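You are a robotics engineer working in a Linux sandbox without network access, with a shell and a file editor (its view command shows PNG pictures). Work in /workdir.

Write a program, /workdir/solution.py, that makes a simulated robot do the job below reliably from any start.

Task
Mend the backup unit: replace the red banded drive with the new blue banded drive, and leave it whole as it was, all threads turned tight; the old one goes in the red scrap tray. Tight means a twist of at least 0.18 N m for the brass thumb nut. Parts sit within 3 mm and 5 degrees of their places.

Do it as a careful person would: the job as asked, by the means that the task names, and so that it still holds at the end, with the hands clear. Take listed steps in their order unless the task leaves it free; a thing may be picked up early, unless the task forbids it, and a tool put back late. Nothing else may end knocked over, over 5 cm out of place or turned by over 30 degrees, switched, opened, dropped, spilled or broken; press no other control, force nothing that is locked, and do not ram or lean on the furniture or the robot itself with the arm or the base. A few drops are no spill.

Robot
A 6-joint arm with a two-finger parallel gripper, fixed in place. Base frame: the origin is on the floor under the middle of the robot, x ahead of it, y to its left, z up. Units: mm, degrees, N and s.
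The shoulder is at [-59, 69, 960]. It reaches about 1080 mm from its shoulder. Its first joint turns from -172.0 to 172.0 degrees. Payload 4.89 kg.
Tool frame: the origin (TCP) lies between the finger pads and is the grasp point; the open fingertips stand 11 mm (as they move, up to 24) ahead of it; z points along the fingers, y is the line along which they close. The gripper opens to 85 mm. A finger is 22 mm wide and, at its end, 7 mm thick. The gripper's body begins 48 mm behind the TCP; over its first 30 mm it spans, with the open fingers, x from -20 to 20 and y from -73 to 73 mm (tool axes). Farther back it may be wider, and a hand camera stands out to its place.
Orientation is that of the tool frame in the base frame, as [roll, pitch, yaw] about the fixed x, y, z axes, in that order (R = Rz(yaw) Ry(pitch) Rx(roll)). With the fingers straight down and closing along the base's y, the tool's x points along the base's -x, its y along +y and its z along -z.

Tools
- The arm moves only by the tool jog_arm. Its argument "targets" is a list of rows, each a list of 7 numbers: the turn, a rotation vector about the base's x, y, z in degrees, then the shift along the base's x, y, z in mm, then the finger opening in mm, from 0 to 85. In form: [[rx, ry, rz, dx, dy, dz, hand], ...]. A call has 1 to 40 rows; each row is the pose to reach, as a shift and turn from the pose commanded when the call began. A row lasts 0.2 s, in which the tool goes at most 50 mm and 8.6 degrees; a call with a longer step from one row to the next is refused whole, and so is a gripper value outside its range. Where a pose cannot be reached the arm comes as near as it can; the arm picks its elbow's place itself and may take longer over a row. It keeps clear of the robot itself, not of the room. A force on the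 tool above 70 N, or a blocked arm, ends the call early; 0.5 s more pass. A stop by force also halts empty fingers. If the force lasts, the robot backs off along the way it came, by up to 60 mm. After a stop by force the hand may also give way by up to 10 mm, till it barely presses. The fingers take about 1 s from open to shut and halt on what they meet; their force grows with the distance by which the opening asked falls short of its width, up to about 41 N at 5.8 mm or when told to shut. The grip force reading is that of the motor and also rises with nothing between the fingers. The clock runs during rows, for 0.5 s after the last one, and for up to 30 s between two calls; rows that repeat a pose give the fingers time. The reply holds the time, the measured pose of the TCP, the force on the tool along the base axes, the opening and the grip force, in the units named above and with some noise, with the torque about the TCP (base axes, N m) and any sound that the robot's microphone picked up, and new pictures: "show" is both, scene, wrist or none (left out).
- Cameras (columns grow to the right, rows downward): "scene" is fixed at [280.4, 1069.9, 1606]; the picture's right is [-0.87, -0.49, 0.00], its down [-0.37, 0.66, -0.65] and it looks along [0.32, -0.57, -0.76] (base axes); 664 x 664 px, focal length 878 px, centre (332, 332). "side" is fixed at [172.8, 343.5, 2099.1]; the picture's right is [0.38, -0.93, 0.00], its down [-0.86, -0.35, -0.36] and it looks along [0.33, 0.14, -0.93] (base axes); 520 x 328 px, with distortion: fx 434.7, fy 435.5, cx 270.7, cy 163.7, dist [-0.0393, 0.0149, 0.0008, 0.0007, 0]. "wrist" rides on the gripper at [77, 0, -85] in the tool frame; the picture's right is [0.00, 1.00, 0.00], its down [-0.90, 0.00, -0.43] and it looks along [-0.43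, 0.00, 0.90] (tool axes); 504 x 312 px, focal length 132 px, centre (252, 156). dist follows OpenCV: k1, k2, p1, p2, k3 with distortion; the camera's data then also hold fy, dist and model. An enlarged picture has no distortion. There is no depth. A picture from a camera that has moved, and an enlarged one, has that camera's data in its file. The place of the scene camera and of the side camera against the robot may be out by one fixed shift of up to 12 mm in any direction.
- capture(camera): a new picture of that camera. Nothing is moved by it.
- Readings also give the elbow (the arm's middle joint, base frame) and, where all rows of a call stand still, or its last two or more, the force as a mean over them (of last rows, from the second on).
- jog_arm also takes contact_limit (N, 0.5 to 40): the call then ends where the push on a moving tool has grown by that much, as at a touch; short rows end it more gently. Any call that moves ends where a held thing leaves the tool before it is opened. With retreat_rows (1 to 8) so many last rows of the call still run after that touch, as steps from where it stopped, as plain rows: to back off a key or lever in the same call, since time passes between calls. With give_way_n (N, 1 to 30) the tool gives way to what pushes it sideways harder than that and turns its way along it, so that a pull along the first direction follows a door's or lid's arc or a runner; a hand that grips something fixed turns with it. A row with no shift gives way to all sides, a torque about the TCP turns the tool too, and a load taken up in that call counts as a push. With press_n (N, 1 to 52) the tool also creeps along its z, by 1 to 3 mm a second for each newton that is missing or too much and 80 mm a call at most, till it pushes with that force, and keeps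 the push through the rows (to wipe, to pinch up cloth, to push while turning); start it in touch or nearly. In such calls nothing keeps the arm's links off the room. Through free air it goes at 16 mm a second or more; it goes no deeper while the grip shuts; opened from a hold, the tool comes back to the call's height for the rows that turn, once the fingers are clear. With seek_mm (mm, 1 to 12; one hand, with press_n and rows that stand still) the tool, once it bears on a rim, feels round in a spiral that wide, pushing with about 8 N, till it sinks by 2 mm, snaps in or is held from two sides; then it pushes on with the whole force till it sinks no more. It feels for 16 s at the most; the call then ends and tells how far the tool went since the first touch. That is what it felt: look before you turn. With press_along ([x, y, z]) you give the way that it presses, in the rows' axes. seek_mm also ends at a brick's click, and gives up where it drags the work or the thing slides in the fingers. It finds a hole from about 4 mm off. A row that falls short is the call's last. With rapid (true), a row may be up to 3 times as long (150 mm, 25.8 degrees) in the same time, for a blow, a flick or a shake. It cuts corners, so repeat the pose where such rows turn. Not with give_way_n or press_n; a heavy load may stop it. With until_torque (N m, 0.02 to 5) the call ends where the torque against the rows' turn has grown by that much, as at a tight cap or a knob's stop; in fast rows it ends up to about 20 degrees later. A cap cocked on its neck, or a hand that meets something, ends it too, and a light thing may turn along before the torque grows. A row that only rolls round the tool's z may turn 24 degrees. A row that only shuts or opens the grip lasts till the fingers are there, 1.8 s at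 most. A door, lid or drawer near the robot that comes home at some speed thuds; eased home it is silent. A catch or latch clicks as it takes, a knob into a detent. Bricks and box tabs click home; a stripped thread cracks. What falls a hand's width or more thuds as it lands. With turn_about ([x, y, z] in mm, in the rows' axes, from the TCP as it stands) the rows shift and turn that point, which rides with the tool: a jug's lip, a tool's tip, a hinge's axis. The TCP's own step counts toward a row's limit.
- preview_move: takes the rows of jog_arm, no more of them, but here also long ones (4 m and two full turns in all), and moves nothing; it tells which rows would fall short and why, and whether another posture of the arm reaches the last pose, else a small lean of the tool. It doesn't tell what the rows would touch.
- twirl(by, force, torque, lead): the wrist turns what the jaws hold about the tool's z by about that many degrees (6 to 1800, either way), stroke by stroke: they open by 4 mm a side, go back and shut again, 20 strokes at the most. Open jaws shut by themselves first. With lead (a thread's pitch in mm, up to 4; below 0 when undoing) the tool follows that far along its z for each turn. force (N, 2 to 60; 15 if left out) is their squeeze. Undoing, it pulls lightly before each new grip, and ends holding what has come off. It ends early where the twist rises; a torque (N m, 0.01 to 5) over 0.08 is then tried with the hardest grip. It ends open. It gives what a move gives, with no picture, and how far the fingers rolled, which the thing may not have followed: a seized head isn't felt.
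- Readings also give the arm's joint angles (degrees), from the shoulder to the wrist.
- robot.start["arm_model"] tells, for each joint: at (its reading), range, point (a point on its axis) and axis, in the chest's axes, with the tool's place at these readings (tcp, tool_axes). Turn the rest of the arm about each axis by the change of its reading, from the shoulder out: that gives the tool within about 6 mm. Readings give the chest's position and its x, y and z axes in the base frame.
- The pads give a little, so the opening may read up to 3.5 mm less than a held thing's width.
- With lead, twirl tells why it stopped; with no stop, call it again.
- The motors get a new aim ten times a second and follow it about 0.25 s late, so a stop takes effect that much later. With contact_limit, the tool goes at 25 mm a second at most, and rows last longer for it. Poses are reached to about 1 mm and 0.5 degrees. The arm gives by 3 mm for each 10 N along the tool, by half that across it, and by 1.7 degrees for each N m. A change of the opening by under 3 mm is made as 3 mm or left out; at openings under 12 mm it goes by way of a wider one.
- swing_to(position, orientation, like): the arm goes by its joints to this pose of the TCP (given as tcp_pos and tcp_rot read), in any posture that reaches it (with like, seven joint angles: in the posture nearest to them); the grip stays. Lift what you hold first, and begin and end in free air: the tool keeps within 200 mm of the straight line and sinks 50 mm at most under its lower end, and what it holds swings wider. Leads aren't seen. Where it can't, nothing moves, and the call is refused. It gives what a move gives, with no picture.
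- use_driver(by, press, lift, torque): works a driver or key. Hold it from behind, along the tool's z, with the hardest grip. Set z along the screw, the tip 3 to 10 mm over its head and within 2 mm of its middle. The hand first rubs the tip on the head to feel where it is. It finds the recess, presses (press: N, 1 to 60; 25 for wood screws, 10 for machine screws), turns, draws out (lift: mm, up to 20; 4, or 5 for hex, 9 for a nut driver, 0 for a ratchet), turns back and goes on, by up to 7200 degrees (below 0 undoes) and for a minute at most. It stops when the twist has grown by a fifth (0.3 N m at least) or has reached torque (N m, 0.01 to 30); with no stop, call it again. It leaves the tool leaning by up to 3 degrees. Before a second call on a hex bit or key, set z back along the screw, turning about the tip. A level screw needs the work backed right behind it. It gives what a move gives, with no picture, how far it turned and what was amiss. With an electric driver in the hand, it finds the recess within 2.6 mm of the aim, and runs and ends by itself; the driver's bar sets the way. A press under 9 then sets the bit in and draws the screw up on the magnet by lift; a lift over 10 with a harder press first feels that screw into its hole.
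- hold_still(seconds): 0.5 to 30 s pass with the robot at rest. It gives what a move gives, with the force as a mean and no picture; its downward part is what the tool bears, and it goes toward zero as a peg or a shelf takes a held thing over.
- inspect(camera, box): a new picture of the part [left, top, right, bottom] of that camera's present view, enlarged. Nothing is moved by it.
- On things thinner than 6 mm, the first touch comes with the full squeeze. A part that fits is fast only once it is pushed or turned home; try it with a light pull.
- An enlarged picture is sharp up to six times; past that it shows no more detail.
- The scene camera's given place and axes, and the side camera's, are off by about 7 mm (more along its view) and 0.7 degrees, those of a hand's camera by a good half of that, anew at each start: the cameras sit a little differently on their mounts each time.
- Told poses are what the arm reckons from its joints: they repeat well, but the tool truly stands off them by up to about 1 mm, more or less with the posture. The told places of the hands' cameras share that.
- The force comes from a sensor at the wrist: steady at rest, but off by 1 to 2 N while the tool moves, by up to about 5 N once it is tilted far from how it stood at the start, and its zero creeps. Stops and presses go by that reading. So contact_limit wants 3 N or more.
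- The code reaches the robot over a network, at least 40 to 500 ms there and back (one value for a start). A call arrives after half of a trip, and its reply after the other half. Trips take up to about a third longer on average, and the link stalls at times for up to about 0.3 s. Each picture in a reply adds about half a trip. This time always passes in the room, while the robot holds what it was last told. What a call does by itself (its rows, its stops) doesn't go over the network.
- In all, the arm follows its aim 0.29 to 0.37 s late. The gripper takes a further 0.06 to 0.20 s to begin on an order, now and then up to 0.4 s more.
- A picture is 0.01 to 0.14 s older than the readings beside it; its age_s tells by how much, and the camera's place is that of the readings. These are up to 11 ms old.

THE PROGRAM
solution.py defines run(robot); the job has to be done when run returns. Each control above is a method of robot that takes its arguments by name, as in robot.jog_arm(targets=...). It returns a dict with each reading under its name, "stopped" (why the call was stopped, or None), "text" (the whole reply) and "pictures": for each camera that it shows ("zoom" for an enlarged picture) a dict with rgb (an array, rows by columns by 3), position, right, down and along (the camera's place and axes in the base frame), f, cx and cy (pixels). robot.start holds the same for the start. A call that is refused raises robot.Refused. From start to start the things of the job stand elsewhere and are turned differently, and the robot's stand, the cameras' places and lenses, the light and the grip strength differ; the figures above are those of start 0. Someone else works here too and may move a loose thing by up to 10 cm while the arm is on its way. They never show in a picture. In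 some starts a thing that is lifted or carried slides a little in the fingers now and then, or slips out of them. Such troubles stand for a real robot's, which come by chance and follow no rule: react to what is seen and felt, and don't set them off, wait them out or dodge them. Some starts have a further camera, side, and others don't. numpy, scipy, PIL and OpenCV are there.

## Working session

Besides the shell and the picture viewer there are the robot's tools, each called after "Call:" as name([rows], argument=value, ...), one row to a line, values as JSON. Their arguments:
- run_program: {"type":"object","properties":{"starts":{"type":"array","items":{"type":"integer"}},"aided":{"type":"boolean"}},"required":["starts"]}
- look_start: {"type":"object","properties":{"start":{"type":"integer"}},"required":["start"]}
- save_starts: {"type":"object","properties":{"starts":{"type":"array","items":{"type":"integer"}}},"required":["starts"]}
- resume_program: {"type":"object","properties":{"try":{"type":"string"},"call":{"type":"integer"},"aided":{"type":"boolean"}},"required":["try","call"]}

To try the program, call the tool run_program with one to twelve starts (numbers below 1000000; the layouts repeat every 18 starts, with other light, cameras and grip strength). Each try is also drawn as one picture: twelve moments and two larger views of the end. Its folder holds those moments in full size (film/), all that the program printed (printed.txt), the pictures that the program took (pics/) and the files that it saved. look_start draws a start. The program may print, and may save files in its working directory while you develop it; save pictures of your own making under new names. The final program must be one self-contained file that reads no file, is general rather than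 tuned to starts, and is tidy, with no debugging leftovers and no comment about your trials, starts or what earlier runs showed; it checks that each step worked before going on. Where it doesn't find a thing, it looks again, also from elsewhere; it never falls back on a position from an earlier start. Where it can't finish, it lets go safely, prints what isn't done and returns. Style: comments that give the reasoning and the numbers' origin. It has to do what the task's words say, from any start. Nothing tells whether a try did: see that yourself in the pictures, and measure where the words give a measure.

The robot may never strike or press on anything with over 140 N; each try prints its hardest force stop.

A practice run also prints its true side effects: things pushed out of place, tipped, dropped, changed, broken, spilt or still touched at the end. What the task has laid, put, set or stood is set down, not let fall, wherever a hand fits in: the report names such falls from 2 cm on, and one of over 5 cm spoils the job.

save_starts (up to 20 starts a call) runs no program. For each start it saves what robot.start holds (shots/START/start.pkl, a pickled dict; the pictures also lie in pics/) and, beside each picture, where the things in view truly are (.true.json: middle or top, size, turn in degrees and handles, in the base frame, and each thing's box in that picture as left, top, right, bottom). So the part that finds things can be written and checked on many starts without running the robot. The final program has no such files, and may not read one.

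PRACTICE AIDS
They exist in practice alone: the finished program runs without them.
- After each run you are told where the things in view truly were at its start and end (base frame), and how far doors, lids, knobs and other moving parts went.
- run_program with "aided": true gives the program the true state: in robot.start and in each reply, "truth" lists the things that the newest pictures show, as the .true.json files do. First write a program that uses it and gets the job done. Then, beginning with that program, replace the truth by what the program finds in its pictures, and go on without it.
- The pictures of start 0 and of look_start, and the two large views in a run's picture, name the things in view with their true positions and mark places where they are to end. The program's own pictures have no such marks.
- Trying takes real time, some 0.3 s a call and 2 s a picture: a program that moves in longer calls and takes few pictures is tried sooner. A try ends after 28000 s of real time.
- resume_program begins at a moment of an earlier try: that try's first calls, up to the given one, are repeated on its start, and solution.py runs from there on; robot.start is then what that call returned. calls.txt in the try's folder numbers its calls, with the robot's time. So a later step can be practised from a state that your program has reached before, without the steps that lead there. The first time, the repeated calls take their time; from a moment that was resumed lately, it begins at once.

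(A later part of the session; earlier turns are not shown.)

```bash
cd /workdir && cat dev/v1/40_parts.py src/50_arm.py src/60_eyes.py
```

```text
# ---------------------------------------------------------------- the parts
# Each part's frame has its origin in the middle of its top face and z up; the fingers
# close along its y.

def bore_shape(eye):
    return [circle((0, 0, 0), 3.25, None, 48)]


def nut_shape(eye):
    return [circle((0, 0, 0), 3.25, None, 32), circle((0, 0, 0), 12.05, None, 64)]


def lid_shape(eye):
    return ([circle((x, 0, 0), 4.0, None, 32) for x in (-STUD, STUD)]
            + box_outline(eye, (-23, -7, 0), (23, 7, 20), darkness)
            + box_outline(eye, (-80, -48, -48), (80, 48, 0), None, spacing=8, trim=10))


def bar_shape(eye):
    return ([circle((x, 0, 0), 3.8, None, 32) for x in (-STUD, STUD)]
            + box_outline(eye, (-72, -9, -10), (72, 9, 0), yellowness, spacing=3))


def band_shape(colour):
    return lambda eye: box_outline(eye, (-5, -35, -12), (5, 35, 0), colour, spacing=1.5)


def drive_shape(colour):
    return lambda eye: (band_shape(colour)(eye)
                        + box_outline(eye, (-5, -35, -100), (5, 35, 0), None, spacing=3))


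def tray_shape(eye):
    return box_outline(eye, (-72, -58, -26), (72, 58, 0), redness, spacing=4, trim=6)


def fingertips(width):
    """How far the fingertips stand ahead of the TCP: they swing on 57 mm links, from 24 mm
    when shut to 11 mm when open."""
    return np.sqrt(57 ** 2 - max(width / 2 - 6.5, 0) ** 2) - 33


class Part:
    """A loose part: its measures, its last known pose and its pose in the tool frame."""

    pose = held = None
    sides = (0, 180)     # where the camera may stand when the fingers close along y
    spread = (3, 3, 1, 0, 0, 3)            # how far it may be off where it should stand
    play = (3, 0.5, 5, 0.5, 5, 0.5)        # and between the fingers
    agree_held = 0.35
    pull = 10

    def grasp(self, side, lean):
        """The tool's pose in the part's frame. The lowest corner of the 22 mm wide fingers
        reaches down to `grip_to`, and the pads bear 8 mm behind the tips."""
        R = hand(side, lean)
        pads = (self.grip_to - 8 * R[2, 2] + 11 * abs(R[2, 0])) * UP
        return Pose(pads - (fingertips(self.width) - 8) * R[:, 2], R)

    def corners(self, pose):
        return pose(corners(*self.box))


class Nut(Part):
    name, box = "thumb nut", ((-13, -13, -20), (13, 13, 0))
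    width, opening, grip_to, free_at = 26, 44, -17, 16
    sides = range(0, 360, 30)
    spread, play, agree_held = (3, 3, 0.3, 0, 0, 0), (0.3, 0.5, 5, 0.5, 3, 0), 0.7
    shape, agree = staticmethod(nut_shape), 0.7
    mark, mark_length, mark_axis = vec(0, 0, -7), 29, None
    turns = [(0, 0, 0)] + [tilt * bearing(way) for tilt in (20, 45) for way in range(0, 360, 30)]

    @staticmethod
    def mask(rgb):
        return (yellowness(rgb) > 0.22) & (redness(rgb) < 0.35)


class Lid(Part):
    name, box = "lid", ((-80, -48, -48), (80, 48, 20))
    width, opening, grip_to, free_at = 14, 40, 1.5, 66
    shape, agree = staticmethod(lid_shape), 0.45
    mark, mark_length, mark_axis = vec(0, 0, 12), 48, 0
    turns = grid((-10, 0, 10), (-10, 0, 10), range(-12, 13, 3))

    @staticmethod
    def mask(rgb):
        return rgb.max(-1) < 62


class Bar(Part):
    name, box = "clamp bar", ((-72, -9, -10), (72, 9, 0))
    width, opening, grip_to, free_at = 18, 38, -8.5, 31
    shape, agree = staticmethod(bar_shape), 0.6
    mark, mark_length, mark_axis = vec(0, 0, -4), 144, 0
    turns = grid((0,), range(-30, 31, 5), range(-4, 5, 2))
    mask = staticmethod(Nut.mask)


class Drive(Part):
    box, pull = ((-5, -35, -100), (5, 35, 0)), 22
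    width, opening, grip_to, agree = 70, 85, -28, 0.4
    mark, mark_length, mark_axis = vec(0, 0, -4), 70, 1
    turns = grid((0,), range(-15, 16, 3), (-4, 0, 4))

    def __init__(self, name, colour, free_at):
        self.name, self.colour, self.free_at = name, colour, free_at
        self.shape = drive_shape(colour)

    def mask(self, rgb):
        return self.colour(rgb) > 0.33


# ---------------------------------------------------------------- the arm

def line(start, goal, step, twist=None):
    """Poses from start to goal, at most `step` mm and 8 degrees apart. `twist` picks the
    way round for the turn about the tool's own axis."""
    axis = np.cross(start.R[:, 2], goal.R[:, 2])
    angle = np.degrees(np.arctan2(np.linalg.norm(axis), start.R[:, 2] @ goal.R[:, 2]))
    swing = axis * angle / max(np.linalg.norm(axis), 1e-9)
    roll = heading(((turn(swing) @ start.R).T @ goal.R)[:, 0])
    if twist is not None:
        roll = twist + wrap(roll - twist)
    count = int(max(np.linalg.norm(goal.p - start.p) / step, np.hypot(angle, roll) / 8)) + 1
    return [Pose(start.p + k * (goal.p - start.p), turn(k * swing) @ start.R @ turn(k * roll * UP))
            for k in np.arange(1, count + 1) / count]


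class Arm:
    """Moves the tool, and keeps the newest readings."""

    def __init__(self, robot):
        self.robot, self.load, self.opening = robot, None, 85.0
        self.note(robot.start)
        model = robot.start["arm_model"]
        points, axes, tcp = vec(*model["point"]), vec(*model["axis"]), vec(*model["tcp"])
        self.base = points[0] + robot.start["chest position"]
        self.offset = (tcp - points[0]) @ axes[1]      # of the wrist, beside the arm's plane
        self.link = (points[5] - tcp) @ axes[5]        # between the wrist's joints
        self.wrist = (tcp - points[5]) @ axes[6]       # from the wrist to the TCP
        bones = np.cross(points[[3, 4]] - points[[1, 3]], axes[1])
        # In its last few mm the straight elbow makes the arm slow and inexact.
        self.span = np.linalg.norm(bones, axis=1).sum() - 7

    def note(self, reply):
        rotation = Rotation.from_euler("xyz", reply["tcp_rot"], degrees=True)
        self.pose = Pose(reply["tcp_pos"], rotation.as_matrix())
        self.force = vec(*reply.get("mean force", reply["ft_force"]))
        self.torque = vec(*reply["ft_torque"])
        self.width, self.heard = reply["grip_width"], str(reply.get("heard"))
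        return reply

    def rest(self):
        """Lets the arm come to rest, so that the readings hold for the next picture."""
        self.note(self.robot.hold_still(seconds=0.5))

    def posture(self, pose):
        """How far upper arm and forearm must stretch for a pose, and the last joint's angle."""
        wrist = pose([0, 0, -self.wrist]) - self.base
        aside = np.arcsin(min(self.offset / np.hypot(*wrist[:2]), 1))
        across = bearing(heading(wrist) - np.degrees(aside) + 90)
        link = normed(np.cross(pose.R[:, 2], across))
        return (np.linalg.norm(wrist - self.offset * across - self.link * link),
                -heading(pose.R.T @ -link))

    def reaches(self, pose):
        stretch, roll = self.posture(pose)
        return stretch <= self.span and abs(roll) <= 168

    def within_reach(self, pose):
        """The pose, drawn towards the robot as far as needed."""
        inward = bearing(heading(self.base - pose.p))
        while self.posture(pose)[0] > self.span and (self.base - pose.p) @ inward > 300:
            pose = pose.shifted(2 * inward)
        return pose

    def follow(self, path, origin=None, **options):
        """Runs through the poses, a row each; False if a stop ended it. The rows count from
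        `origin`, where the arm was last sent, or else from where it is."""
        origin = origin or self.pose
        for first in range(0, len(path), 40):
            rows, spin = [], np.zeros(3)
            for pose in path[first:first + 40]:
                before, spin = spin, turn_vector(pose.R @ origin.R.T)
                if spin @ before < -90 ** 2:  # go on past half a turn
                    spin *= 1 - 360 / np.linalg.norm(spin)
                rows.append([float(v) for v in (*spin, *(pose.p - origin.p), self.opening)])
            reply = self.note(self.robot.jog_arm(targets=rows, **options))
            # The pads give by up to 3.5 mm.
            if self.load and self.width < self.load.width - 4:
                part, self.load = self.load, None
                raise Mishap(f"the {part.name} slipped out of the fingers")
            if reply["stopped"]:
                return False
            origin = pose
        return True

    def go(self, goal):
        """A move through free air; slower with a part in the fingers."""
        twist = self.posture(goal)[1] - self.posture(self.pose)[1]
        path = [self.within_reach(pose) for pose in line(self.pose, goal, 28 if self.load else 42, twist)]
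        if not self.follow(path + path[-1:]):
            raise Mishap("the arm met something on its way")

    def settle(self, goal):
        """Each move ends up to 1 mm off, so the goal is sought up to three times."""
        for _ in range(3):
            self.go(goal)
            miss = self.pose.inv() * goal
            if np.hypot(*(self.pose.p - goal.p)[:2]) < 0.35 and np.abs(turn_vector(miss.R)).max() < 0.3:
                return

    def feel(self, goal, limit, step=5.0):
        """Moves until the force has changed by `limit`; True if the goal was reached."""
        return self.follow(line(self.pose, goal, step), contact_limit=limit)

    def grip(self, opening):
        self.opening = opening
        if opening:
            self.load = None
        self.follow([self.pose])

    def rise_to(self, height):
        if self.pose.p[2] < height - 2:
            self.go(self.pose.shifted((height - self.pose.p[2]) * UP))

    def travel(self, goal, height):
        """To the goal by way of a safe TCP height."""
        self.rise_to(height)
        self.go(goal.shifted(max(height - goal.p[2], 0) * UP))
        if goal.p[2] < height:
            self.go(goal)


def hand_points(opening):
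    """Points all over fingers, links, body and camera, in the tool frame."""
    tip, half = fingertips(opening), opening / 2
    outline = vec((11, half, tip), (11, half + 7, tip), (11, half + 14, tip - 38),
                  (18, min(half + 45, 73), -42), (20, 73, -78), (38, 38, -100), (45, 45, -240))
    edge = np.concatenate([np.linspace(a, b, 5) for a, b in zip(outline, outline[1:])])
    hand_ = np.concatenate([edge * (x, y, 1) for x in (-1, 0, 1) for y in (-1, 1)])
    body = grid((-20, 20), (-30, 0, 30), (-48,))
    return np.concatenate([hand_, body, grid((55, 77, 100), (-24, 0, 24), (-72, -95))])


def distance_to_box(points, pose, box):
    local = pose.inv()(points)
    beyond = np.maximum(vec(*box[0]) - local, local - vec(*box[1]))
    return (np.linalg.norm(np.maximum(beyond, 0), axis=1) + np.minimum(beyond.max(1), 0)).min()


# ---------------------------------------------------------------- seeing

def spot_unit(view, heights):
    """The unit's frame from one picture, or None: two brass patches that are the right size
    when put 124 mm apart on a level, with the black handle between them. The drawings in
    the leaflet are too small for that, so they would have to lie far under the bench."""
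    best, least = None, 1.0
    for pair in itertools.combinations(view.patches(Nut.mask(view.rgb)), 2):
        rays = np.array([view.ray(middle) for _, middle, _ in pair])
        if rays[:, 2].max() > -0.3:
            continue
        rays /= -rays[:, 2:]
        nuts = view.pose.p + rays * 2 * STUD / np.linalg.norm(rays[0] - rays[1])
        frame = level(nuts.mean(0) - Nut.mark, heading(nuts[1] - nuts[0]))
        if not heights[0] < frame.p[2] < heights[1]:
            continue
        sizes = [np.sqrt(area) / view.scale(nut) for (area, _, _), nut in zip(pair, nuts)]
        handle = grid((-14, 0, 14), (0,), (-6,))
        plate = grid((-40, 40), (-32, 32), (LID_TOP,))
        dark, bright = (np.median(view.colours(view.project(frame(points)))) for points in (handle, plate))
        miss = max(abs(size - 25) for size in sizes) / 8
        if dark < 0.6 * bright and miss < least:
            best, least = frame, miss
    return best


def spot_nut(view, guess, half):
    """Where the bore of an upright nut lies, within `half` mm of a guess, and how well the
    picture shows it. Only the nut's two rings are sought, as glare can bleach its colour."""
    nudges = grid(*[np.arange(-half, half + 0.1, 1.0)] * 2, *[(0,)] * 4)
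    pose, share = search_shape([view], nut_shape, guess, nudges, (3, 3, 6, 0, 0, 0), slack=0.8)
    return fit_shape([view], bore_shape, pose, (1, 1, 0, 0, 0, 0), (0.6, 0.4))[0].p, share


def crossing(views, pixels):
    """The point nearest to the rays through a pixel of each view, and by how much they miss."""
    rays = [view.ray(pixel) for view, pixel in zip(views, pixels)]
    across = [np.eye(3) - np.outer(ray, ray) for ray in rays]
    point = np.linalg.lstsq(sum(across), sum(m @ view.pose.p for m, view in zip(across, views)),
                            rcond=None)[0]
    return point, sum(np.linalg.norm(m @ (point - view.pose.p)) for m, view in zip(across, views))


def sightings(views, part):
    """Rough poses for a part from two views: coloured patches that are seen in both and
    have the length of the part's own."""
    found = []
    for pair in itertools.product(*(view.patches(part.mask(view.rgb), 40) for view in views)):
        middle, miss = crossing(views, [patch[1] for patch in pair])
        lengths = [np.linalg.norm(patch[2][1] - patch[2][0]) / view.scale(middle)
                   for view, patch in zip(views, pair)]
        if miss > 9 or max(abs(length / part.mark_length - 1) for length in lengths) > 0.3:
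            continue
        R = np.eye(3)
        if part.mark_axis is not None:
            first, second = pair[0][2], pair[1][2]
            if (first[1] - first[0]) @ (second[1] - second[0]) < 0:
                second = second[::-1]
            ends = [crossing(views, pixels)[0] for pixels in zip(first, second)]
            R = turn((heading(ends[1] - ends[0]) - 90 * part.mark_axis) * UP)
        found.append(Pose(middle - R @ part.mark, R))
    return found


def identify(views, part, guess):
    """The part's full pose near a rough one, and the share of its outline that is seen."""
    shifts = grid(*[np.arange(-6, 6.1, 2)] * 3, *[(0,)] * 3)
    seeds = []
    for rotvec in part.turns:
        pose = guess * Pose(part.mark - turn(rotvec) @ part.mark, turn(rotvec))
        scores = scan_shape(views, part.shape, pose, shifts, 1.6)
        seeds.append((scores.max(), pose.nudged(shifts[np.argmax(scores)])))
    seeds.sort(key=lambda seed: -seed[0])
    fits = [fit_shape(views, part.shape, pose, (4, 4, 4, 8, 8, 8), (3.0, 2.0, 1.0, 0.6))
            for _, pose in seeds[:4]]
    return max(fits, key=lambda fit: fit[1])


def bare_mat(view, unit):
    """A plan of the bench round the unit, and where on it the mat is bare: the largest
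    bright area near the unit that no edge crosses."""
    plan = Plan(view, unit.shifted(MAT * UP), 480, 4.0)
    log = cv2.GaussianBlur(np.log(plan.rgb + 20), (0, 0), 1.0)
    slope = np.linalg.norm([*np.gradient(log, axis=(0, 1))], axis=0).max(-1)
    bare = plan.seen & (slope < 0.022) & (plan.rgb.min(-1) > 110)
    labels = cv2.connectedComponents(np.uint8(bare), connectivity=4)[1]
    near = np.hypot(*(np.indices(bare.shape) - plan.n)) * plan.step < 260
    return plan, bare & (labels == np.argmax(np.bincount(labels[near & bare], minlength=1)))


class Eyes:
    """The hand camera. Its pose is taken from the tool's, so that what it measures is right
    in the very readings that the arm is steered by."""

    def __init__(self, arm):
        self.arm, self.lens = arm, arm.robot.start["pictures"]["wrist"]
        self.mount = self.told = arm.pose.inv() * told_camera(self.lens)
        self.gains = white_balance(self.lens["rgb"])

    def wide(self):
        self.arm.rest()
        picture = self.arm.robot.capture(camera="wrist")["pictures"]["wrist"]
        self.gains = white_balance(picture["rgb"])
        return View(picture, self.arm.pose * self.mount, self.gains)

    def look(self, points, margin):
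        """An enlarged picture that shows the points with `margin` mm round them."""
        self.arm.rest()
        lens = View(self.lens, self.arm.pose * self.mount, 1.0)
        points = np.atleast_2d(points)
        pixels, margin = lens.project(points), margin * lens.scale(points.mean(0))
        low, high = pixels.min(0) - margin, pixels.max(0) + margin
        # Sharp up to six times. Whole steps keep the picture's proportions.
        steps = np.clip(np.ceil(((high - low) / lens.size).max() * 24), 4, 24)
        size = lens.size * steps / 24
        low = np.clip(np.round((low + high - size) / 2), 0, lens.size - size)
        reply = self.arm.robot.inspect(camera="wrist", box=[int(v) for v in (*low, *(low + size))])
        return View(reply["pictures"]["zoom"], lens.pose, self.gains)

    def calibrate(self, seen, unit):
        """Corrects the mount so that all sightings (tool pose, stud, view, pixel, weight) of
        the two nuts agree; returns the unit's frame and the largest miss in mm."""
        def misses(x):
            mount, frame = self.told.nudged(x[:6]), level(unit.p + x[6:9], unit.yaw + x[9])
            found = []
            for tool, stud, view, pixel, weight in seen:
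                view.pose, nut = tool * mount, frame([stud, 0, 0])
                found += list(weight * (view.project(nut) - pixel) / view.scale(nut))
            # A sighting is good to 0.15 mm; the mount as told, to 4 mm and 0.4 degrees.
            return np.concatenate([found, 0.15 * x[:3] / 4, 0.15 * x[3:6] / 0.4])

        fit = least_squares(misses, np.zeros(10), loss="soft_l1", f_scale=0.3)
        self.mount = self.told.nudged(fit.x[:6])
        return level(unit.p + fit.x[6:9], unit.yaw + fit.x[9]), np.abs(fit.fun[:-6]).max()

    def confirm(self, part, pose, spread):
        """The part's pose if it is seen near the given one, else None."""
        view = self.look(part.corners(pose), 8)
        shifts = np.arange(-4, 4.1, 1.0)
        nudges = grid(shifts, shifts, (0,), (0,), (0,), (-2, 0, 2) if spread[5] else (0,))
        pose, share = search_shape([view], part.shape, pose, nudges, spread)
        return pose if share >= part.agree else None

    def in_hand(self, part):
        """Measures how the part sits between the fingers; False if it is not made out. The
        pads leave it free only to slide along them and to tip about the closing line."""
        pose = self.arm.pose * part.held
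        view = self.look(np.concatenate([part.corners(pose), part.corners(pose) - 10 * UP]), 4)
        nudges = grid(np.arange(-6, 6.1, 1.5), (0,), np.arange(-21, 4, 1.5), (0,),
                      np.arange(-16, 16.1, 2), (0,))
        pose, share = search_shape([view], part.shape, pose, nudges, part.play)
        if share >= part.agree_held:
            part.held = self.arm.pose.inv() * pose
        return share >= part.agree_held
```

```bash
cd /workdir && cat src/70_job.py
```

```text
# ---------------------------------------------------------------- handling parts

class Bench:
    """Finds, takes, carries and sets down parts."""

    def __init__(self, robot):
        self.robot, self.arm = robot, Arm(robot)
        self.eyes = Eyes(self.arm)
        self.nuts, self.lid, self.bar = [Nut(), Nut()], Lid(), Bar()
        self.old, self.new = Drive("red banded drive", redness, 70), Drive("blue banded drive", blueness, 36)
        self.parts = [self.lid, self.bar, *self.nuts, self.old, self.new]
        self.unit = self.front = self.tray = None
        self.spots = {}

    def z(self, height):
        """The height in the base frame of one in the unit's."""
        return self.unit.p[2] + height

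    def travel(self, goal):
        """Over the unit, with 15 mm under the fingertips or under what they hold."""
        arm = self.arm
        lowest = min((pose * arm.load.held)(corners(*arm.load.box))[:, 2].min() - pose.p[2]
                     for pose in (arm.pose, goal)) if arm.load else -24
        arm.travel(goal, self.z(15) - lowest)

    def look_down(self, point, height, side=None):
        """Puts the camera over a point, with the TCP at a height in the unit's frame."""
        side = heading(self.front) if side is None else side
        place = np.append(point[:2], self.z(height)) - 65 * bearing(side)
        self.travel(self.arm.within_reach(Pose(place, hand(side))))

    def room(self, tool, part):
        """The least distance from the open hand to everything but the part it is to grip."""
        things = [(other.pose, other.box) for other in self.parts if other is not part and other.pose]
        things.append((self.unit, ((-88, -56, MAT), (88, 56, BASE_TOP))))
        things += [(self.unit, ((x - 6, -6, BASE_TOP), (x + 6, 6, STUD_TIP))) for x in (-STUD, STUD)]
        points = tool(hand_points(part.opening))
        return min(distance_to_box(points, *thing) for thing in things)

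    def choose(self, options, part, lift):
        """Of (tool pose, cost, result) the result whose pose is within reach, also `lift` mm
        higher, has up to 10 mm of room, and costs least, turning of the wrist included."""
        arm = self.arm
        scored = [(min(self.room(tool, part), 10) - cost
                   - abs(arm.posture(tool)[1] - arm.posture(arm.pose)[1]) / 150, result)
                  for tool, cost, result in options
                  if arm.reaches(tool) and arm.reaches(tool.shifted(lift * UP))]
        if not scored:
            raise Mishap(f"the {part.name} or its place is out of reach")
        return max(scored, key=lambda option: option[0])[1]

    def search(self, part):
        """Looks for a part round its last place, then all over the bench."""
        last = part.pose.p if part.pose else self.unit.p
        places = [self.unit.p + ahead * self.front + along * self.unit.R[:, 0]
                  for ahead in (0, 180) for along in (-380, -190, 0, 190)]
        for place in [last] + sorted(places, key=lambda place: np.linalg.norm(place - last)):
            area = np.append(place[:2], self.z(MAT + 40))
            views = []
            for shift in (-40, 40):
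                self.look_down(place + shift * self.unit.R[:, 0], 110)
                views.append(self.eyes.look(area, 190))
            for guess in sorted(sightings(views, part), key=lambda guess: np.linalg.norm(guess.p - last)):
                if self.may_be(part, guess) and self.examine(part, guess):
                    return
        raise Unfinished(f"the {part.name} is not to be found")

    def may_be(self, part, pose):
        """Rules out what is not on the bench, the other nut, and the drives that stay."""
        if not self.z(MAT - 12) < pose.p[2] < self.z(50):
            return False
        taken = [other.pose.p for other in self.parts if other is not part and other.pose
                 and type(other) is type(part) is Nut]
        if part is self.new:
            taken = [self.unit([x, 0, DRIVE_TOP]) for x in SLOTS if x != self.slot]
        return all(np.linalg.norm(pose.p - place) > 12 for place in taken)

    def examine(self, part, guess):
        """Two close looks at what may be the part; True if it is."""
        views = []
        for shift in (45, -45):
            self.look_down(guess.p + shift * self.unit.R[:, 0], max(guess.p[2] - self.z(0) + 70, 40))
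            views.append(self.eyes.look(part.corners(guess), 25))
        pose, share = identify(views, part, guess)
        if share >= part.agree:
            part.pose = pose
        return share >= part.agree

    def take(self, part, leans=(0,)):
        """Grips the part, wherever it now is, and lifts it clear of the unit."""
        arm = self.arm
        arm.opening = part.opening
        for _ in range(3):
            grasp = self.approach(part, leans) if part.pose else None
            if grasp:
                break
            self.search(part)
        else:
            raise Mishap(f"the {part.name} is not where it was seen")
        tool = part.pose * grasp
        arm.settle(tool.shifted(22 * UP))
        if not arm.feel(tool, 8):
            raise Mishap(f"the fingers met something beside the {part.name}")
        arm.settle(tool)
        tool = arm.pose
        arm.grip(0)
        if abs(arm.width - part.width) > 3:
            raise Mishap(f"the fingers did not close on the {part.name}")
        # The pads square the part and bring it to their middle; along them it stays as seen.
        part.held = grasp.inv().shifted((tool.inv() * part.pose * grasp).p * (1, 0, 1))
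        self.lift(part)

    def approach(self, part, leans):
        """Brings the open hand over the part and looks at it twice on the way down, since it
        may have been moved. Returns the grasp, or None if the part is not there."""
        grasps = [(part.grasp(side, lean), abs(lean) / 8) for side in part.sides for lean in leans]
        grasp = self.choose([(part.pose * g, cost, g) for g, cost in grasps], part, part.free_at)
        tool = part.pose * grasp
        # Down to 105 mm over the mat, the fingertips pass above the tallest parked part.
        high = max(40, self.z(MAT + 105) - tool.p[2])
        self.travel(self.arm.within_reach(tool.shifted(high * UP)))
        for height in (25, None):
            pose = self.eyes.confirm(part, part.pose, part.spread)
            if not pose:
                return None
            part.pose = pose
            if height and not self.arm.feel((pose * grasp).shifted(height * UP), 8):
                return None
        return grasp

    def lift(self, part):
        """Draws the gripped part straight up until it is free, then up to carrying height."""
        arm = self.arm
        arm.load = part
        free = arm.pose.shifted(part.free_at * UP)
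        if not any(arm.feel(arm.within_reach(free), part.pull) for _ in range(2)):
            raise Mishap(f"the {part.name} does not come free")
        self.raise_load()
        self.check_hold()
        self.raise_load()

    def raise_load(self):
        arm = self.arm
        arm.rise_to(arm.pose.p[2] + self.z(15) - arm.load.corners(arm.pose * arm.load.held)[:, 2].min())

    def check_hold(self):
        if not self.eyes.in_hand(self.arm.load):
            raise Mishap(f"the {self.arm.load.name} is not made out between the fingers")

    def bring(self, place, yaws, high, gap):
        """Carries the load to `high` mm over a place, level and turned to one of the yaws,
        then lowers it gently to `gap` mm. Returns the pose in which it is to stand."""
        arm, part = self.arm, self.arm.load
        targets = [level(place, yaw) for yaw in yaws]
        target = self.choose([(t * part.held.inv(), 0, t) for t in targets], part, high)
        self.travel((target * part.held.inv()).shifted(high * UP))
        self.check_hold()
        if high > gap and not arm.feel((target * part.held.inv()).shifted(gap * UP), 6):
            raise Mishap(f"something is in the way of the {part.name}")
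        return target

    def touch_down(self, target):
        """Lowers the load until it bears; returns how far over the target it then is."""
        arm, part = self.arm, self.arm.load
        for _ in range(2):  # the force reading drifts in motion, so an early stop is tried again
            arm.feel((target * part.held.inv()).shifted(-5 * UP), 4, step=2.5)
            if (arm.pose * part.held).p[2] < target.p[2] + 3:
                break
        else:
            self.eyes.in_hand(part)
        return (arm.pose * part.held).p[2] - target.p[2]

    def release(self, pose):
        """Lets go of the load, which stands in this pose, and draws the hand up."""
        arm, part = self.arm, self.arm.load
        part.pose = pose
        arm.grip(part.opening)
        arm.go(arm.within_reach(arm.pose.shifted(40 * UP)))

    def seat(self, place, yaws, depth):
        """Puts the load onto or into its place, which it enters by `depth` mm."""
        arm, part = self.arm, self.arm.load
        high = max(depth + 8, self.z(15) - place[2] - part.box[0][2] if part is self.lid else 0)
        target = self.bring(place, yaws, high, depth + 8)
        for yaw in (0, 0, 0.8, -0.8):
            self.check_hold()
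            aim = target.nudged(vec(0, 0, 0, 0, 0, yaw))
            arm.settle((aim * part.held.inv()).shifted((depth + 3) * UP))
            if self.touch_down(aim) < 3.5:
                return target
            # It stands on a stud's tip or on the slot's rim: feel round for the way in.
            arm.follow([arm.pose] * 3, press_n=5, seek_mm=4, press_along=[0, 0, -1])
            if (arm.pose * part.held).p[2] < target.p[2] + depth - 2 and self.touch_down(
                    level((arm.pose * part.held).p * (1, 1, 0) + target.p * UP, aim.yaw)) < 3.5:
                return target
            arm.feel(arm.pose.shifted((target.p[2] + depth + 6 - (arm.pose * part.held).p[2]) * UP), 10)
        raise Mishap(f"the {part.name} does not go into its place")

    def plan_spots(self, view):
        """Gives lid, bar and nuts each a spot on the bare mat: with up to 60 mm of room all
        round, so that the hand fits even if a part is shifted, and otherwise near the unit."""
        plan, bare = bare_mat(view, self.unit)
        rows, columns = np.indices(bare.shape)
        points = plan.frame(np.dstack([columns - plan.n, rows - plan.n, 0 * rows]) * plan.step)
        # The upright hand reaches about 70 mm past the arm's span; 30 of them are kept in store.
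        usable = np.linalg.norm((points - self.arm.base)[..., :2], axis=2) < self.arm.span + 40
        cost = np.linalg.norm(points - plan.frame.p, axis=2) / 8
        for part in (*self.nuts, self.lid, self.bar):
            half = np.ceil(vec(*part.box[1][:2]) / plan.step).astype(int)
            room = cv2.distanceTransform(np.pad(np.uint8(bare), 1), cv2.DIST_L2, 5)[1:-1, 1:-1] * plan.step
            room = cv2.erode(room, np.ones(2 * half[::-1] + 1, np.uint8))
            score = np.where(usable & (room > 15), np.minimum(room, 60) - cost, -np.inf)
            row, column = np.unravel_index(np.argmax(score), score.shape)
            if score[row, column] == -np.inf:
                raise Mishap(f"no free spot for the {part.name} is seen")
            self.spots[part] = points[row, column] - part.box[0][2] * UP
            cv2.rectangle(bare.view(np.uint8), (column, row) - half, (column, row) + half, 0, -1)

    def park(self):
        """Sets the load down on its spot on the mat."""
        part = self.arm.load
        yaws = self.unit.yaw + vec(*part.sides)
        target = self.bring(self.spots[part], yaws, 75, 12)
        if self.touch_down(target) > 4:
            raise Mishap(f"something lies where the {part.name} is to go")
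        self.release(level(np.append((self.arm.pose * part.held).p[:2], target.p[2]), target.yaw))


# ---------------------------------------------------------------- the job

class Job(Bench):
    slot = None

    def survey(self):
        """Finds the unit, calibrates the hand camera on it, and looks over the bench."""
        arm, eyes = self.arm, self.eyes
        heights = arm.base[2] + vec(-200, 50)  # a bench that this arm can work on
        for rough in self.rough_units(heights):
            self.set_unit(rough)
            arm.travel(Pose(rough.p + 120 * self.front + 170 * UP, hand(heading(self.front))), self.z(200))
            view, tool = eyes.wide(), arm.pose
            unit = spot_unit(eyes.look(rough.p, 110), heights)
            if unit:
                break
        else:
            raise Unfinished("the backup unit is not to be found")
        self.set_unit(unit)
        self.calibrate()
        view.pose = tool * eyes.mount
        self.plan_spots(view)
        self.lid.pose, self.bar.pose = (self.unit.shifted(z * UP) for z in (LID_TOP, BAR_TOP))
        for nut, stud in zip(self.nuts, (STUD, -STUD)):
            nut.pose, nut.threaded = self.unit * Pose([stud, 0, 0]), True
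        # The spare stands upright, so its band is as high over the board as the drive is long.
        plan = Plan(view, self.unit.shifted((BOARD + 95) * UP), 450, 2.0)
        bands = [blob for blob in plan.blobs(self.new.mask(plan.rgb), 300) if 55 < blob[1] < 90]
        self.spare = bands[0][0].p if bands else None
        self.tray = self.spot_tray(view)

    def rough_units(self, heights):
        """Where the unit may be: from the first pictures, then from a sweep of the hand camera."""
        arm = self.arm
        for picture in self.robot.start["pictures"].values():
            unit = spot_unit(View(picture, told_camera(picture), white_balance(picture["rgb"])), heights)
            if unit:
                yield unit
        for way in heading(arm.pose.p - arm.base) + vec(0, 35, -35, 70, -70):
            tool = Pose(arm.base + 520 * bearing(way) + 200 * UP, hand(way + 180))
            arm.travel(tool, tool.p[2])
            unit = spot_unit(self.eyes.wide(), heights)
            if unit:
                yield unit

    def set_unit(self, frame):
        """The unit's x is to point away from the robot; `front` is its side towards the robot."""
        away = frame.p - self.arm.base
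        self.unit = level(frame.p, frame.yaw + 180 * (frame.R[:, 0] @ away < 0))
        self.front = -self.unit.R[:, 1] * np.sign(self.unit.R[:, 1] @ away)

    def calibrate(self):
        """Looks at both nuts from all four sides, which shows how the camera sits across the
        tool, and twice leaning, which shows how it sits along it."""
        arm, front, along = self.arm, heading(self.front), self.unit.yaw
        seen = []
        for side, lean in ((front, 0), (front, -20), (along + 180, 0), (front + 180, 0), (along, 0), (along, 30)):
            tool = Pose(self.unit.p + 58 * UP, hand(side, lean))
            if not arm.reaches(tool):
                continue
            arm.go(tool)
            for stud in (STUD, -STUD):
                guess = self.unit * Pose([stud, 0, 0])
                view = self.eyes.look(guess.p, 30)
                bore, share = spot_nut(view, guess, 15)
                if share >= Nut.agree:
                    seen.append((arm.pose, stud, view, view.project(bore), 0.5 if lean else 1))
            if len(seen) >= 2:
                self.unit, miss = self.eyes.calibrate(seen, self.unit)
        if len(seen) < 8 or miss > 1.5:
            raise Mishap("the views of the nuts do not agree")

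    def spot_tray(self, view):
        """The scrap tray's rim, or None."""
        plan = Plan(view, self.unit.shifted((BOARD + 26) * UP), 450, 2.0)
        for frame, length, width, _ in plan.blobs(redness(plan.rgb) > 0.3, 8000):
            if 125 < length < 180 and 100 < width < 150:
                nudges = grid(*[np.arange(-16, 17, 4)] * 2, (0,), (0,), (0,), (-8, -4, 0, 4, 8))
                return search_shape([view], tray_shape, frame, nudges, (5, 5, 0, 0, 0, 4), slack=3)[0]
        return None

    # The nuts are turned by strokes about their own axis. Where the arm cannot reach with the
    # fingers straight down, the hand leans towards the robot and makes shorter strokes.

    def wrench(self, stud):
        """The lean of the hand at a stud, and the least and greatest side it can turn to."""
        nut, place = self.nuts[0], self.unit([stud, 0, 0])
        inward = heading(self.arm.base - place)
        for lean in (0, -20, -25, -30):
            def sides(height):
                return [side for side in inward + np.arange(-180, 181, 4)
                        if self.arm.reaches(Pose(place + height * UP) * nut.grasp(side, lean))]

            runs = np.split(sides(12), np.flatnonzero(np.diff(sides(12)) > 5) + 1)
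            run = max(runs, key=len)
            if len(run) > 25 and sides(45):
                return lean, run[0] + 2, run[-1] - 2
        raise Unfinished("a thumb nut is out of reach")

    def at_nut(self, stud, height, side, lean):
        return Pose(self.unit([stud, 0, height])) * self.nuts[0].grasp(side, lean)

    def stroke(self, stud, lean, start, end, **options):
        """Turns the hand about a stud from one (height, side) to another. The rows are
        reckoned from the planned poses, so that errors do not add up from stroke to stroke."""
        # A row may roll the upright tool by 24 degrees, but turn a leaning one only by 8.6.
        count = int(abs(end[1] - start[1]) / (8.4 if lean else 23)) + 2
        path = [self.at_nut(stud, *step, lean) for step in np.linspace(start, end, count)]
        return self.arm.follow(path, origin=path[0], **options)

    def reach_nut(self, stud, height, side, lean):
        """Brings the open fingers round a nut on its stud."""
        arm = self.arm
        arm.opening = 38
        middle = self.at_nut(stud, height, heading(arm.base - self.unit([stud, 0, 0])) if lean else side, lean)
        self.travel(arm.within_reach(middle.shifted(26 * UP)))
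        if not arm.feel(middle, 8):
            raise Mishap("the fingers met something beside the thumb nut")
        if lean:
            self.stroke(stud, lean, (height, heading(middle.R[:, 0])), (height, heading(middle.R[:, 0]) + wrap(side - heading(middle.R[:, 0]))))
        arm.settle(self.at_nut(stud, height, side, lean))

    def leave_nut(self, stud, height, side, lean):
        """Opens the fingers and takes them off a nut on its stud."""
        arm = self.arm
        arm.grip(38)
        if lean:
            self.stroke(stud, lean, (height, side), (height, side + wrap(heading(arm.base - self.unit([stud, 0, 0])) - side)))
        arm.go(arm.within_reach(arm.pose.shifted(36 * UP)))

    def unscrew(self, nut, stud):
        """Undoes a nut and lifts it off. A light pull after each turn tells when it is free."""
        arm = self.arm
        lean, low, high = self.wrench(stud)
        height, rise = 1.0, PITCH * (high - low) / 360
        self.reach_nut(stud, height, low, lean)
        for count in range(1, int(12 / rise)):
            rest = arm.force[2]
            arm.opening = 0
            self.stroke(stud, lean, (height, low), (height + rise, high))
            if abs(arm.width - nut.width) > 3:
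                raise Mishap("the fingers did not close on the thumb nut")
            height = min(height + rise, THREAD + 1)
            if count * rise > 3 and count % round(1 / rise) == 0:
                # 2.5 mm make about 8 N on a nut that still holds; the unit lifts at 17 N.
                tool = self.at_nut(stud, height, high, lean)
                arm.follow([tool.shifted(2.5 * UP)] * 4, origin=tool)
                if rest - arm.force[2] < 2.5:
                    break
                arm.follow([tool], origin=tool.shifted(2.5 * UP))
            arm.opening = 38
            self.stroke(stud, lean, (height, high), (height, low))
        else:
            raise Unfinished("a thumb nut does not come off")
        nut.threaded, nut.pose = False, self.unit * Pose([stud, 0, THREAD])
        nut.held = nut.grasp(0, lean).inv()
        if lean:
            arm.load = nut
            self.stroke(stud, lean, (height, high), (height, (low + high) / 2))
        self.lift(nut)

    def remove_nut(self, nut, stud):
        if nut.threaded:
            self.unscrew(nut, stud)
        else:
            self.take(nut, (0, -20))
        self.park()

    def remove(self, part):
        self.take(part)
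        self.park()

    def find_old_drive(self):
        """Sees which slot holds the red band."""
        slots = [self.unit * Pose([x, 0, DRIVE_TOP]) for x in SLOTS]
        self.look_down(self.unit.p, 50, self.unit.yaw)
        view = self.eyes.look([slot.p for slot in slots], 45)
        reds = [np.median(redness(view.colours(view.project(slot(grid((-2, 0, 2), range(-28, 29, 4), (0,)))))))
                for slot in slots]
        if max(reds) < 0.2:
            raise Mishap("no red banded drive is seen in the unit")
        self.slot, self.old.pose = SLOTS[np.argmax(reds)], slots[np.argmax(reds)]

    def find_tray(self):
        places = [self.unit.p + along * self.unit.R[:, 0] + ahead * self.front
                  for ahead in (0, 150) for along in (-220, 220)]
        for place in ([self.tray.p] if self.tray else []) + places:
            self.look_down(place, 110)
            tray = self.spot_tray(self.eyes.look(np.append(place[:2], self.z(BOARD)), 170))
            if tray:
                self.tray = tray
                return
        raise Unfinished("the scrap tray is not to be found")

    def scrap_old_drive(self):
        """Lays the old drive flat in the tray: its foot is set on the floor at a slant, and
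        then its head is lowered while it swivels between the pads."""
        arm, drive = self.arm, self.old
        self.find_tray()
        self.take(drive)
        floor = self.z(BOARD + 4)

        def slanted(side):
            tool = Pose(R=hand(side, 45))
            foot = (tool * drive.held)([[-5, 0, -100], [5, 0, -100]])
            foot = foot[np.argmin(foot[:, 2])]
            place = np.append(self.tray.p[:2], floor) + 50 * bearing(side)
            return tool.shifted(place - foot), place

        side = self.choose([(slanted(side)[0].shifted(-40 * UP), 0, side)
                            for side in (self.tray.yaw, self.tray.yaw + 180)], drive, 100)
        self.travel(slanted(side)[0].shifted(45 * UP))
        self.check_hold()
        tool, foot = slanted(side)
        arm.go(tool.shifted(45 * UP))
        arm.feel(tool.shifted(-6 * UP), 4)
        if abs(arm.pose.p[2] - tool.p[2]) > 5:
            raise Mishap("the old drive does not meet the tray's floor")
        # The finger's corner hangs 13.5 mm under the middle of the pad; 3 mm are kept clear.
        pads = arm.pose([0, 0, fingertips(drive.width) - 8]) - foot
        length = np.linalg.norm(pads)
        slopes = np.linspace(np.arcsin(pads[2] / length), np.arcsin(16.5 / length), 18)
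        arm.follow([arm.pose.shifted(length * (np.sin(s) * UP - np.cos(s) * bearing(side)) - pads)
                    for s in slopes], contact_limit=20)
        arm.grip(80)
        drive.pose = None
        arm.go(arm.pose.shifted(80 * UP - 30 * bearing(side)))

    def fit_new_drive(self):
        arm, drive = self.arm, self.new
        if not drive.pose and self.spare is not None:
            self.examine(drive, level(self.spare, self.unit.yaw))
        self.take(drive, (0, 10, 20, 25, 30, 35, 40))
        place = self.unit([self.slot, 0, DRIVE_TOP])
        target = self.seat(place, self.unit.yaw + vec(0, 180), BASE_TOP - DRIVE_TOP + 100)
        # The connector takes a firm push: 1.5 mm add about 5 N, and 30 N is the most it may need.
        rest, tool = arm.force[2], arm.pose
        for _ in range(16):
            arm.follow([tool.shifted(-1.5 * UP)] * 3, origin=tool)
            if "snap" in arm.heard or arm.force[2] - rest > 32:
                break
        snapped = "snap" in arm.heard
        arm.follow([tool.shifted((arm.force[2] - rest) * 0.3 * UP)], origin=tool)
        self.release(target)
        if not snapped:
            raise Mishap("the new drive did not snap home")

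    def refit(self, part, top):
        """Puts the bar or the lid back over the studs."""
        self.take(part)
        thickness = 10 if part is self.bar else 3
        self.release(self.seat(self.unit([0, 0, top]), self.unit.yaw + vec(0, 180), STUD_TIP - top + thickness))
        pose = self.eyes.confirm(part, part.pose, (1, 1, 4, 2, 2, 1))
        if not pose or abs(pose.p[2] - self.z(top)) > 3:
            raise Mishap(f"the {part.name} does not lie in its place")

    def refit_nut(self, nut, stud):
        """Sets a nut on its stud and runs it down until it bears."""
        arm = self.arm
        lean, low, high = self.wrench(stud)
        self.take(nut, (lean,))
        middle = (low + high) / 2 if lean else high
        nut.pose = self.seat(self.unit([stud, 0, THREAD]), [middle], STUD_TIP + 20 - THREAD)
        arm.grip(38)
        height, drop = THREAD + 1, PITCH * (high - low) / 360
        arm.settle(self.at_nut(stud, height, middle, lean))
        if lean:
            self.stroke(stud, lean, (height, middle), (height, high))
        for _ in range(int(11 / drop)):
            # Each stroke sinks 0.7 mm more than the thread, which presses the nut on with 2 N.
            arm.opening = 0
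            if not self.stroke(stud, lean, (height, high), (height - drop - 0.7, low), until_torque=0.1):
                break
            arm.opening = 38
            lower = max(height - drop, 1.5)
            self.stroke(stud, lean, (height - drop - 0.7, low), (lower, high))
            height = lower
        self.leave_nut(stud, height, heading(arm.pose.R[:, 0]), lean)
        nut.threaded, nut.pose = True, self.unit * Pose([stud, 0, 0])
        if not self.eyes.confirm(nut, nut.pose, (0.5, 0.5, 1, 0, 0, 0)):
            raise Mishap("the thumb nut has not gone down")

    def tighten(self, stud):
        """Turns the nut on in small steps, reading the torque about its axis at each."""
        arm = self.arm
        lean, low, high = self.wrench(stud)
        side = (low + high) / 2 + 45
        self.reach_nut(stud, 1.0, side, lean)

        def twist():
            return arm.torque[2] + np.cross(arm.pose.p - self.unit([stud, 0, 0]), arm.force)[2] / 1000

        rest = twist()
        arm.grip(0)
        for _ in range(24):
            arm.follow([self.at_nut(stud, 1.0, side - 4, lean)] * 3, origin=self.at_nut(stud, 1.0, side, lean))
            side -= 4
            if twist() - rest >= TIGHT:
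                return self.leave_nut(stud, 1.0, side, lean)
        raise Mishap("the thumb nut does not get tight")

    def free_hand(self):
        """After a mishap: sets down what is still held, and takes the open hand up."""
        arm = self.arm
        if arm.load in self.spots:
            self.raise_load()
            self.eyes.in_hand(arm.load)
            self.park()
        if arm.width > 3:
            arm.grip(min(arm.width + 14, 85))
        if self.unit:
            arm.rise_to(self.z(45))

    def attempt(self, step, *arguments):
        trouble = None
        for _ in range(6):
            try:
                if trouble:
                    self.free_hand()
                return step(*arguments)
            except Mishap as mishap:
                print(f"Trying again: {mishap}.")
                trouble = mishap
        raise Unfinished(trouble)

    def steps(self):
        far, near = zip(self.nuts, (STUD, -STUD))
        return [("find the unit", self.survey),
                ("take off the far nut", self.remove_nut, *far),
                ("take off the near nut", self.remove_nut, *near),
                ("take off the lid", self.remove, self.lid),
                ("take off the clamp bar", self.remove, self.bar),
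                ("find the old drive", self.find_old_drive),
                ("lay the old drive in the tray", self.scrap_old_drive),
                ("put in the new drive", self.fit_new_drive),
                ("put back the clamp bar", self.refit, self.bar, BAR_TOP),
                ("put back the lid", self.refit, self.lid, LID_TOP),
                ("put back the far nut", self.refit_nut, *far),
                ("put back the near nut", self.refit_nut, *near),
                ("tighten the near nut", self.tighten, -STUD),
                ("tighten the far nut", self.tighten, STUD)]


def run(robot):
    job = Job(robot)
    steps = job.steps()
    for done, (_, *step) in enumerate(steps):
        try:
            job.attempt(*step)
        except (Unfinished, robot.Refused) as reason:
            print(f"Stopped: {reason}. Not done: {'; '.join(step[0] for step in steps[done:])}.")
            break
    else:
        print("The drive is replaced, the unit is closed and both nuts are tight.")
    job.free_hand()
    job.arm.rise_to(job.z(120))
```

```bash
cd /workdir && cat dev/wrap.py dev/lib.py dev/t10.py dev/t6.py; ls runs; ls runs/011_start11 | head -20; cat shots/0/*wrist*.true.json 2>/dev/null | head -c 3000; ls shots/0
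```

```text
# ======== development logging (not part of the final file)
import traceback, pickle, time as _time
_LOG = open('log.txt', 'w')
def log(*a): print(*a, file=_LOG, flush=True)
np.set_printoptions(precision=1, suppress=True, linewidth=200)
_S = dict(n=0, job=None, truth={}, fit=0, calls=0)
def _ps(p):
    if p is None: return 'None'
    return '%s rv%s' % (p.p, turn_vector(p.R))
def _rel(p):
    j = _S['job']
    if p is None: return 'None'
    return '%s yaw %.1f tilt %.1f' % (p.p, p.yaw, p.tilt)
def _draw(view, shape, pose, name):
    img = np.clip(view.rgb, 0, 255).astype(np.uint8)[:, :, ::-1].copy()
    for g in shape(pose.inv()(view.pose.p)):
        for u in view.project(pose(g[0])):
            if 0 <= u[0] < img.shape[1] - 1 and 0 <= u[1] < img.shape[0] - 1: img[int(round(u[1])), int(round(u[0]))] = (0, 255, 0)
    cv2.imwrite(name, img, [cv2.IMWRITE_JPEG_QUALITY, 90])
_note = Arm.note
def note(self, reply):
    r = _note(self, reply)
    if not _S.get('rest'):
        log('  #%d t%.1f' % (_S['calls'], reply['t']), self.pose.p, reply['tcp_rot'], 'F', self.force, 'Mz %.2f' % self.torque[2], 'w', self.width, 'gf', reply['grip_force'], (reply['stopped'] or '')[:60], reply.get('heard') or '')
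    _S['calls'] += 1
    return r
Arm.note = note
_rest = Arm.rest
def rest(self):
    _S['rest'] = 1; p = self.pose.p; _rest(self); _S['rest'] = 0
    if np.linalg.norm(p - self.pose.p) > 0.35: log('  (rest drift', self.pose.p - p, ')')
Arm.rest = rest
class _Proxy:
    def __init__(s, r): s._r = r
    def __getattr__(s, n):
        a = getattr(s._r, n)
        if n not in ('inspect', 'capture'): return a
        def f(**k):
            reply = a(**k); _S['calls'] += 1
            _S['truth'] = [t for t in reply.get('truth', []) if 'centre' in t]
            return reply
        return f
def _truth(key):
    return ' | '.join('%s y%s t%s' % (t['centre'], t['yaw'], t['tilt']) for t in _S['truth'] if key.split()[0] in t['name'])
def _wrapfit(fn, tag):
    def f(views, shape, guess, *a, **k):
        t0 = _time.process_time()
        pose, share = fn(views, shape, guess, *a, **k)
        _S['fit'] += 1
        part = shape if isinstance(shape, Part) else None
        sh = part.shape if part else shape
        d = guess.inv() * pose
        log('    %s%d share %.2f moved %s -> %s  (%.1fs)' % (tag, _S['fit'], share, _ps(d), _rel(pose), _time.process_time() - t0))
        for i, v in enumerate(views): _draw(v, sh, pose, 'f%03d_%d.jpg' % (_S['fit'], i))
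        pickle.dump(([(v.rgb.clip(0, 255).astype(np.uint8), v.pose.p, v.pose.R, v.f, v.centre) for v in views], guess.p, guess.R, pose.p, pose.R, share, _S['truth']), open('f%03d.pkl' % _S['fit'], 'wb'))
        return pose, share
    return f
search_shape = _wrapfit(search_shape, 'fit')
identify = _wrapfit(identify, 'ident')
def _wrapm(cls, name, after=None):
    fn = getattr(cls, name)
    def f(self, *a, **k):
        part = next((x for x in a if isinstance(x, Part)), None)
        log('>', name, part.name if part else '', [x for x in a if isinstance(x, (int, float, tuple))])
        try: r = fn(self, *a, **k)
        except (Mishap, Unfinished) as e:
            if not getattr(e, 'logged', 0): log('!!', type(e).__name__, e); e.logged = 1
            raise
        if after: log('   <', name, after(self, part, r))
        return r
    setattr(cls, name, f)
_wrapm(Eyes, 'in_hand', lambda s, p, r: '%s held %s TRUE %s' % (r, _ps(p.held), _truth(p.name)))
_wrapm(Eyes, 'confirm', lambda s, p, r: '%s TRUE %s' % (_rel(r), _truth(p.name)))
_wrapm(Eyes, 'calibrate', lambda s, p, r: '%s miss %.2f mount %s' % (_rel(r[0]), r[1], _ps(s.told.inv() * s.mount)))
for _n in DEV_METHODS.split():
    if hasattr(Job, _n): _wrapm(Job, _n, (lambda s, p, r: r) if _n in ('touch_down',) else (lambda s, p, r: '%s TRUE %s' % (r, _truth(p.name))) if _n == 'examine' else None)
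_init = Job.__init__
def __init(self, robot):
    _S['job'] = self; _init(self, robot)
Job.__init__ = __init
_run = run
def run(robot):
    try: (DEV_RUN or _run)(_Proxy(robot))
    except Exception:
        log(traceback.format_exc()); print(traceback.format_exc()[-600:])
    log('END')
import glob, pickle, json, sys
for f in sorted(glob.glob('/workdir/src/*.py')): exec(compile(open(f).read(), f, 'exec'))
np.set_printoptions(precision=2,suppress=True,linewidth=200)
def draw(view, shape, pose, img=None, col=(0,255,0), k=1):
    if img is None: img=cv2.resize(np.clip(view.rgb,0,255).astype(np.uint8)[:,:,::-1],None,fx=k,fy=k,interpolation=cv2.INTER_CUBIC)
    for g in shape(pose.inv()(view.pose.p)):
        for u in view.project(pose(g[0])):
            u=(u+0.5)*k-0.5
            if 0<=u[0]<img.shape[1]-1 and 0<=u[1]<img.shape[0]-1: img[int(round(u[1])),int(round(u[0]))]=col
    return img
def grid_(ims, cols, path):
    H=max(a.shape[0] for a in ims); W=max(a.shape[1] for a in ims); rows=(len(ims)+cols-1)//cols
    M=np.zeros((rows*H,cols*W,3),np.uint8)
    for i,a in enumerate(ims): M[i//cols*H:i//cols*H+a.shape[0], i%cols*W:i%cols*W+a.shape[1]]=a
    cv2.imwrite(path,M)
def loadpic(path):
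    d=json.load(open(path[:-4]+'.json')); d={k:(np.array(v) if isinstance(v,list) else v) for k,v in d.items()}
    d['rgb']=cv2.imread(path)[:,:,::-1].copy(); return d
exec(open('/workdir/dev/lib.py').read())
def loadfit(f):
    vs,gp,gR,p,R,sh,truth=pickle.load(open(f,'rb'))
    views=[]
    for rgb,vp,vR,f_,c in vs:
        views.append(View(dict(rgb=rgb,f=f_,cx=c[0]+.5,cy=c[1]+.5),Pose(vp,vR),1.0))
    return views,Pose(gp,gR),Pose(p,R),sh,truth
if __name__=='__main__':
  if len(sys.argv)>1: exec(open('dev/30_view_prev.py').read())
  for n in (22,23,24,25,38,39,40,41,42,43,44,45,46,47):
    views,g,p,sh,truth=loadfit(f'runs/011_start11/f{n:03d}.pkl')
    t=[t for t in truth if 'clamp' in t['name']][0]
    q,s=fit_shape(views,bar_shape,p,(3,3,5,0.5,5,2))
    print(n,'err',q([0,0,-5])-t['centre'],'tilt %.1f true %s share %.2f'%(q.tilt,t['tilt'],s))
exec(open('/workdir/dev/lib.py').read())
import time
for s in range(18):
    st=pickle.load(open(f'shots/{s}/start.pkl','rb'))
    T=json.load(open(f'shots/{s}/pics/000_scene.true.json')); T=T if isinstance(T,list) else T['things']
    c=np.array([t['centre'] for t in T if 'lid' in t['name']][0]); c[2]=893; out=[]
    for k,p in st['pictures'].items():
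        t0=time.time(); v=View(p,told_camera(p),white_balance(p['rgb'])); u=spot_unit(v,(780,1000))
        out.append((k,None if u is None else ((u.p-c).round().tolist(),round(wrap(u.yaw-90,180))),round(time.time()-t0,1)))
    print(s,out)
class R: start=st
a=Arm(R); print(a.base,a.offset,a.link,a.wrist,a.span,a.posture(a.pose),st['joint angles'])
002_start9
003_start9
004_start9
005_start9
006_start11
006_start15
006_start3
006_start4
007_start11
008_start11
009_start10
009_start16
009_start2
009_start4
009_start5
009_start7
010_start11
010_start12
010_start15
010_start2
010_start4
010_start7
011_start11
011_start15
011_start4
011_start7
calls.txt
f001.pkl
f001_0.jpg
f002.pkl
f002_0.jpg
f003.pkl
f003_0.jpg
f004.pkl
f004_0.jpg
f005.pkl
f005_0.jpg
f006.pkl
f006_0.jpg
f007.pkl
f007_0.jpg
f008.pkl
f008_0.jpg
f009.pkl
f009_0.jpg
f010.pkl
pics
start.pkl
```

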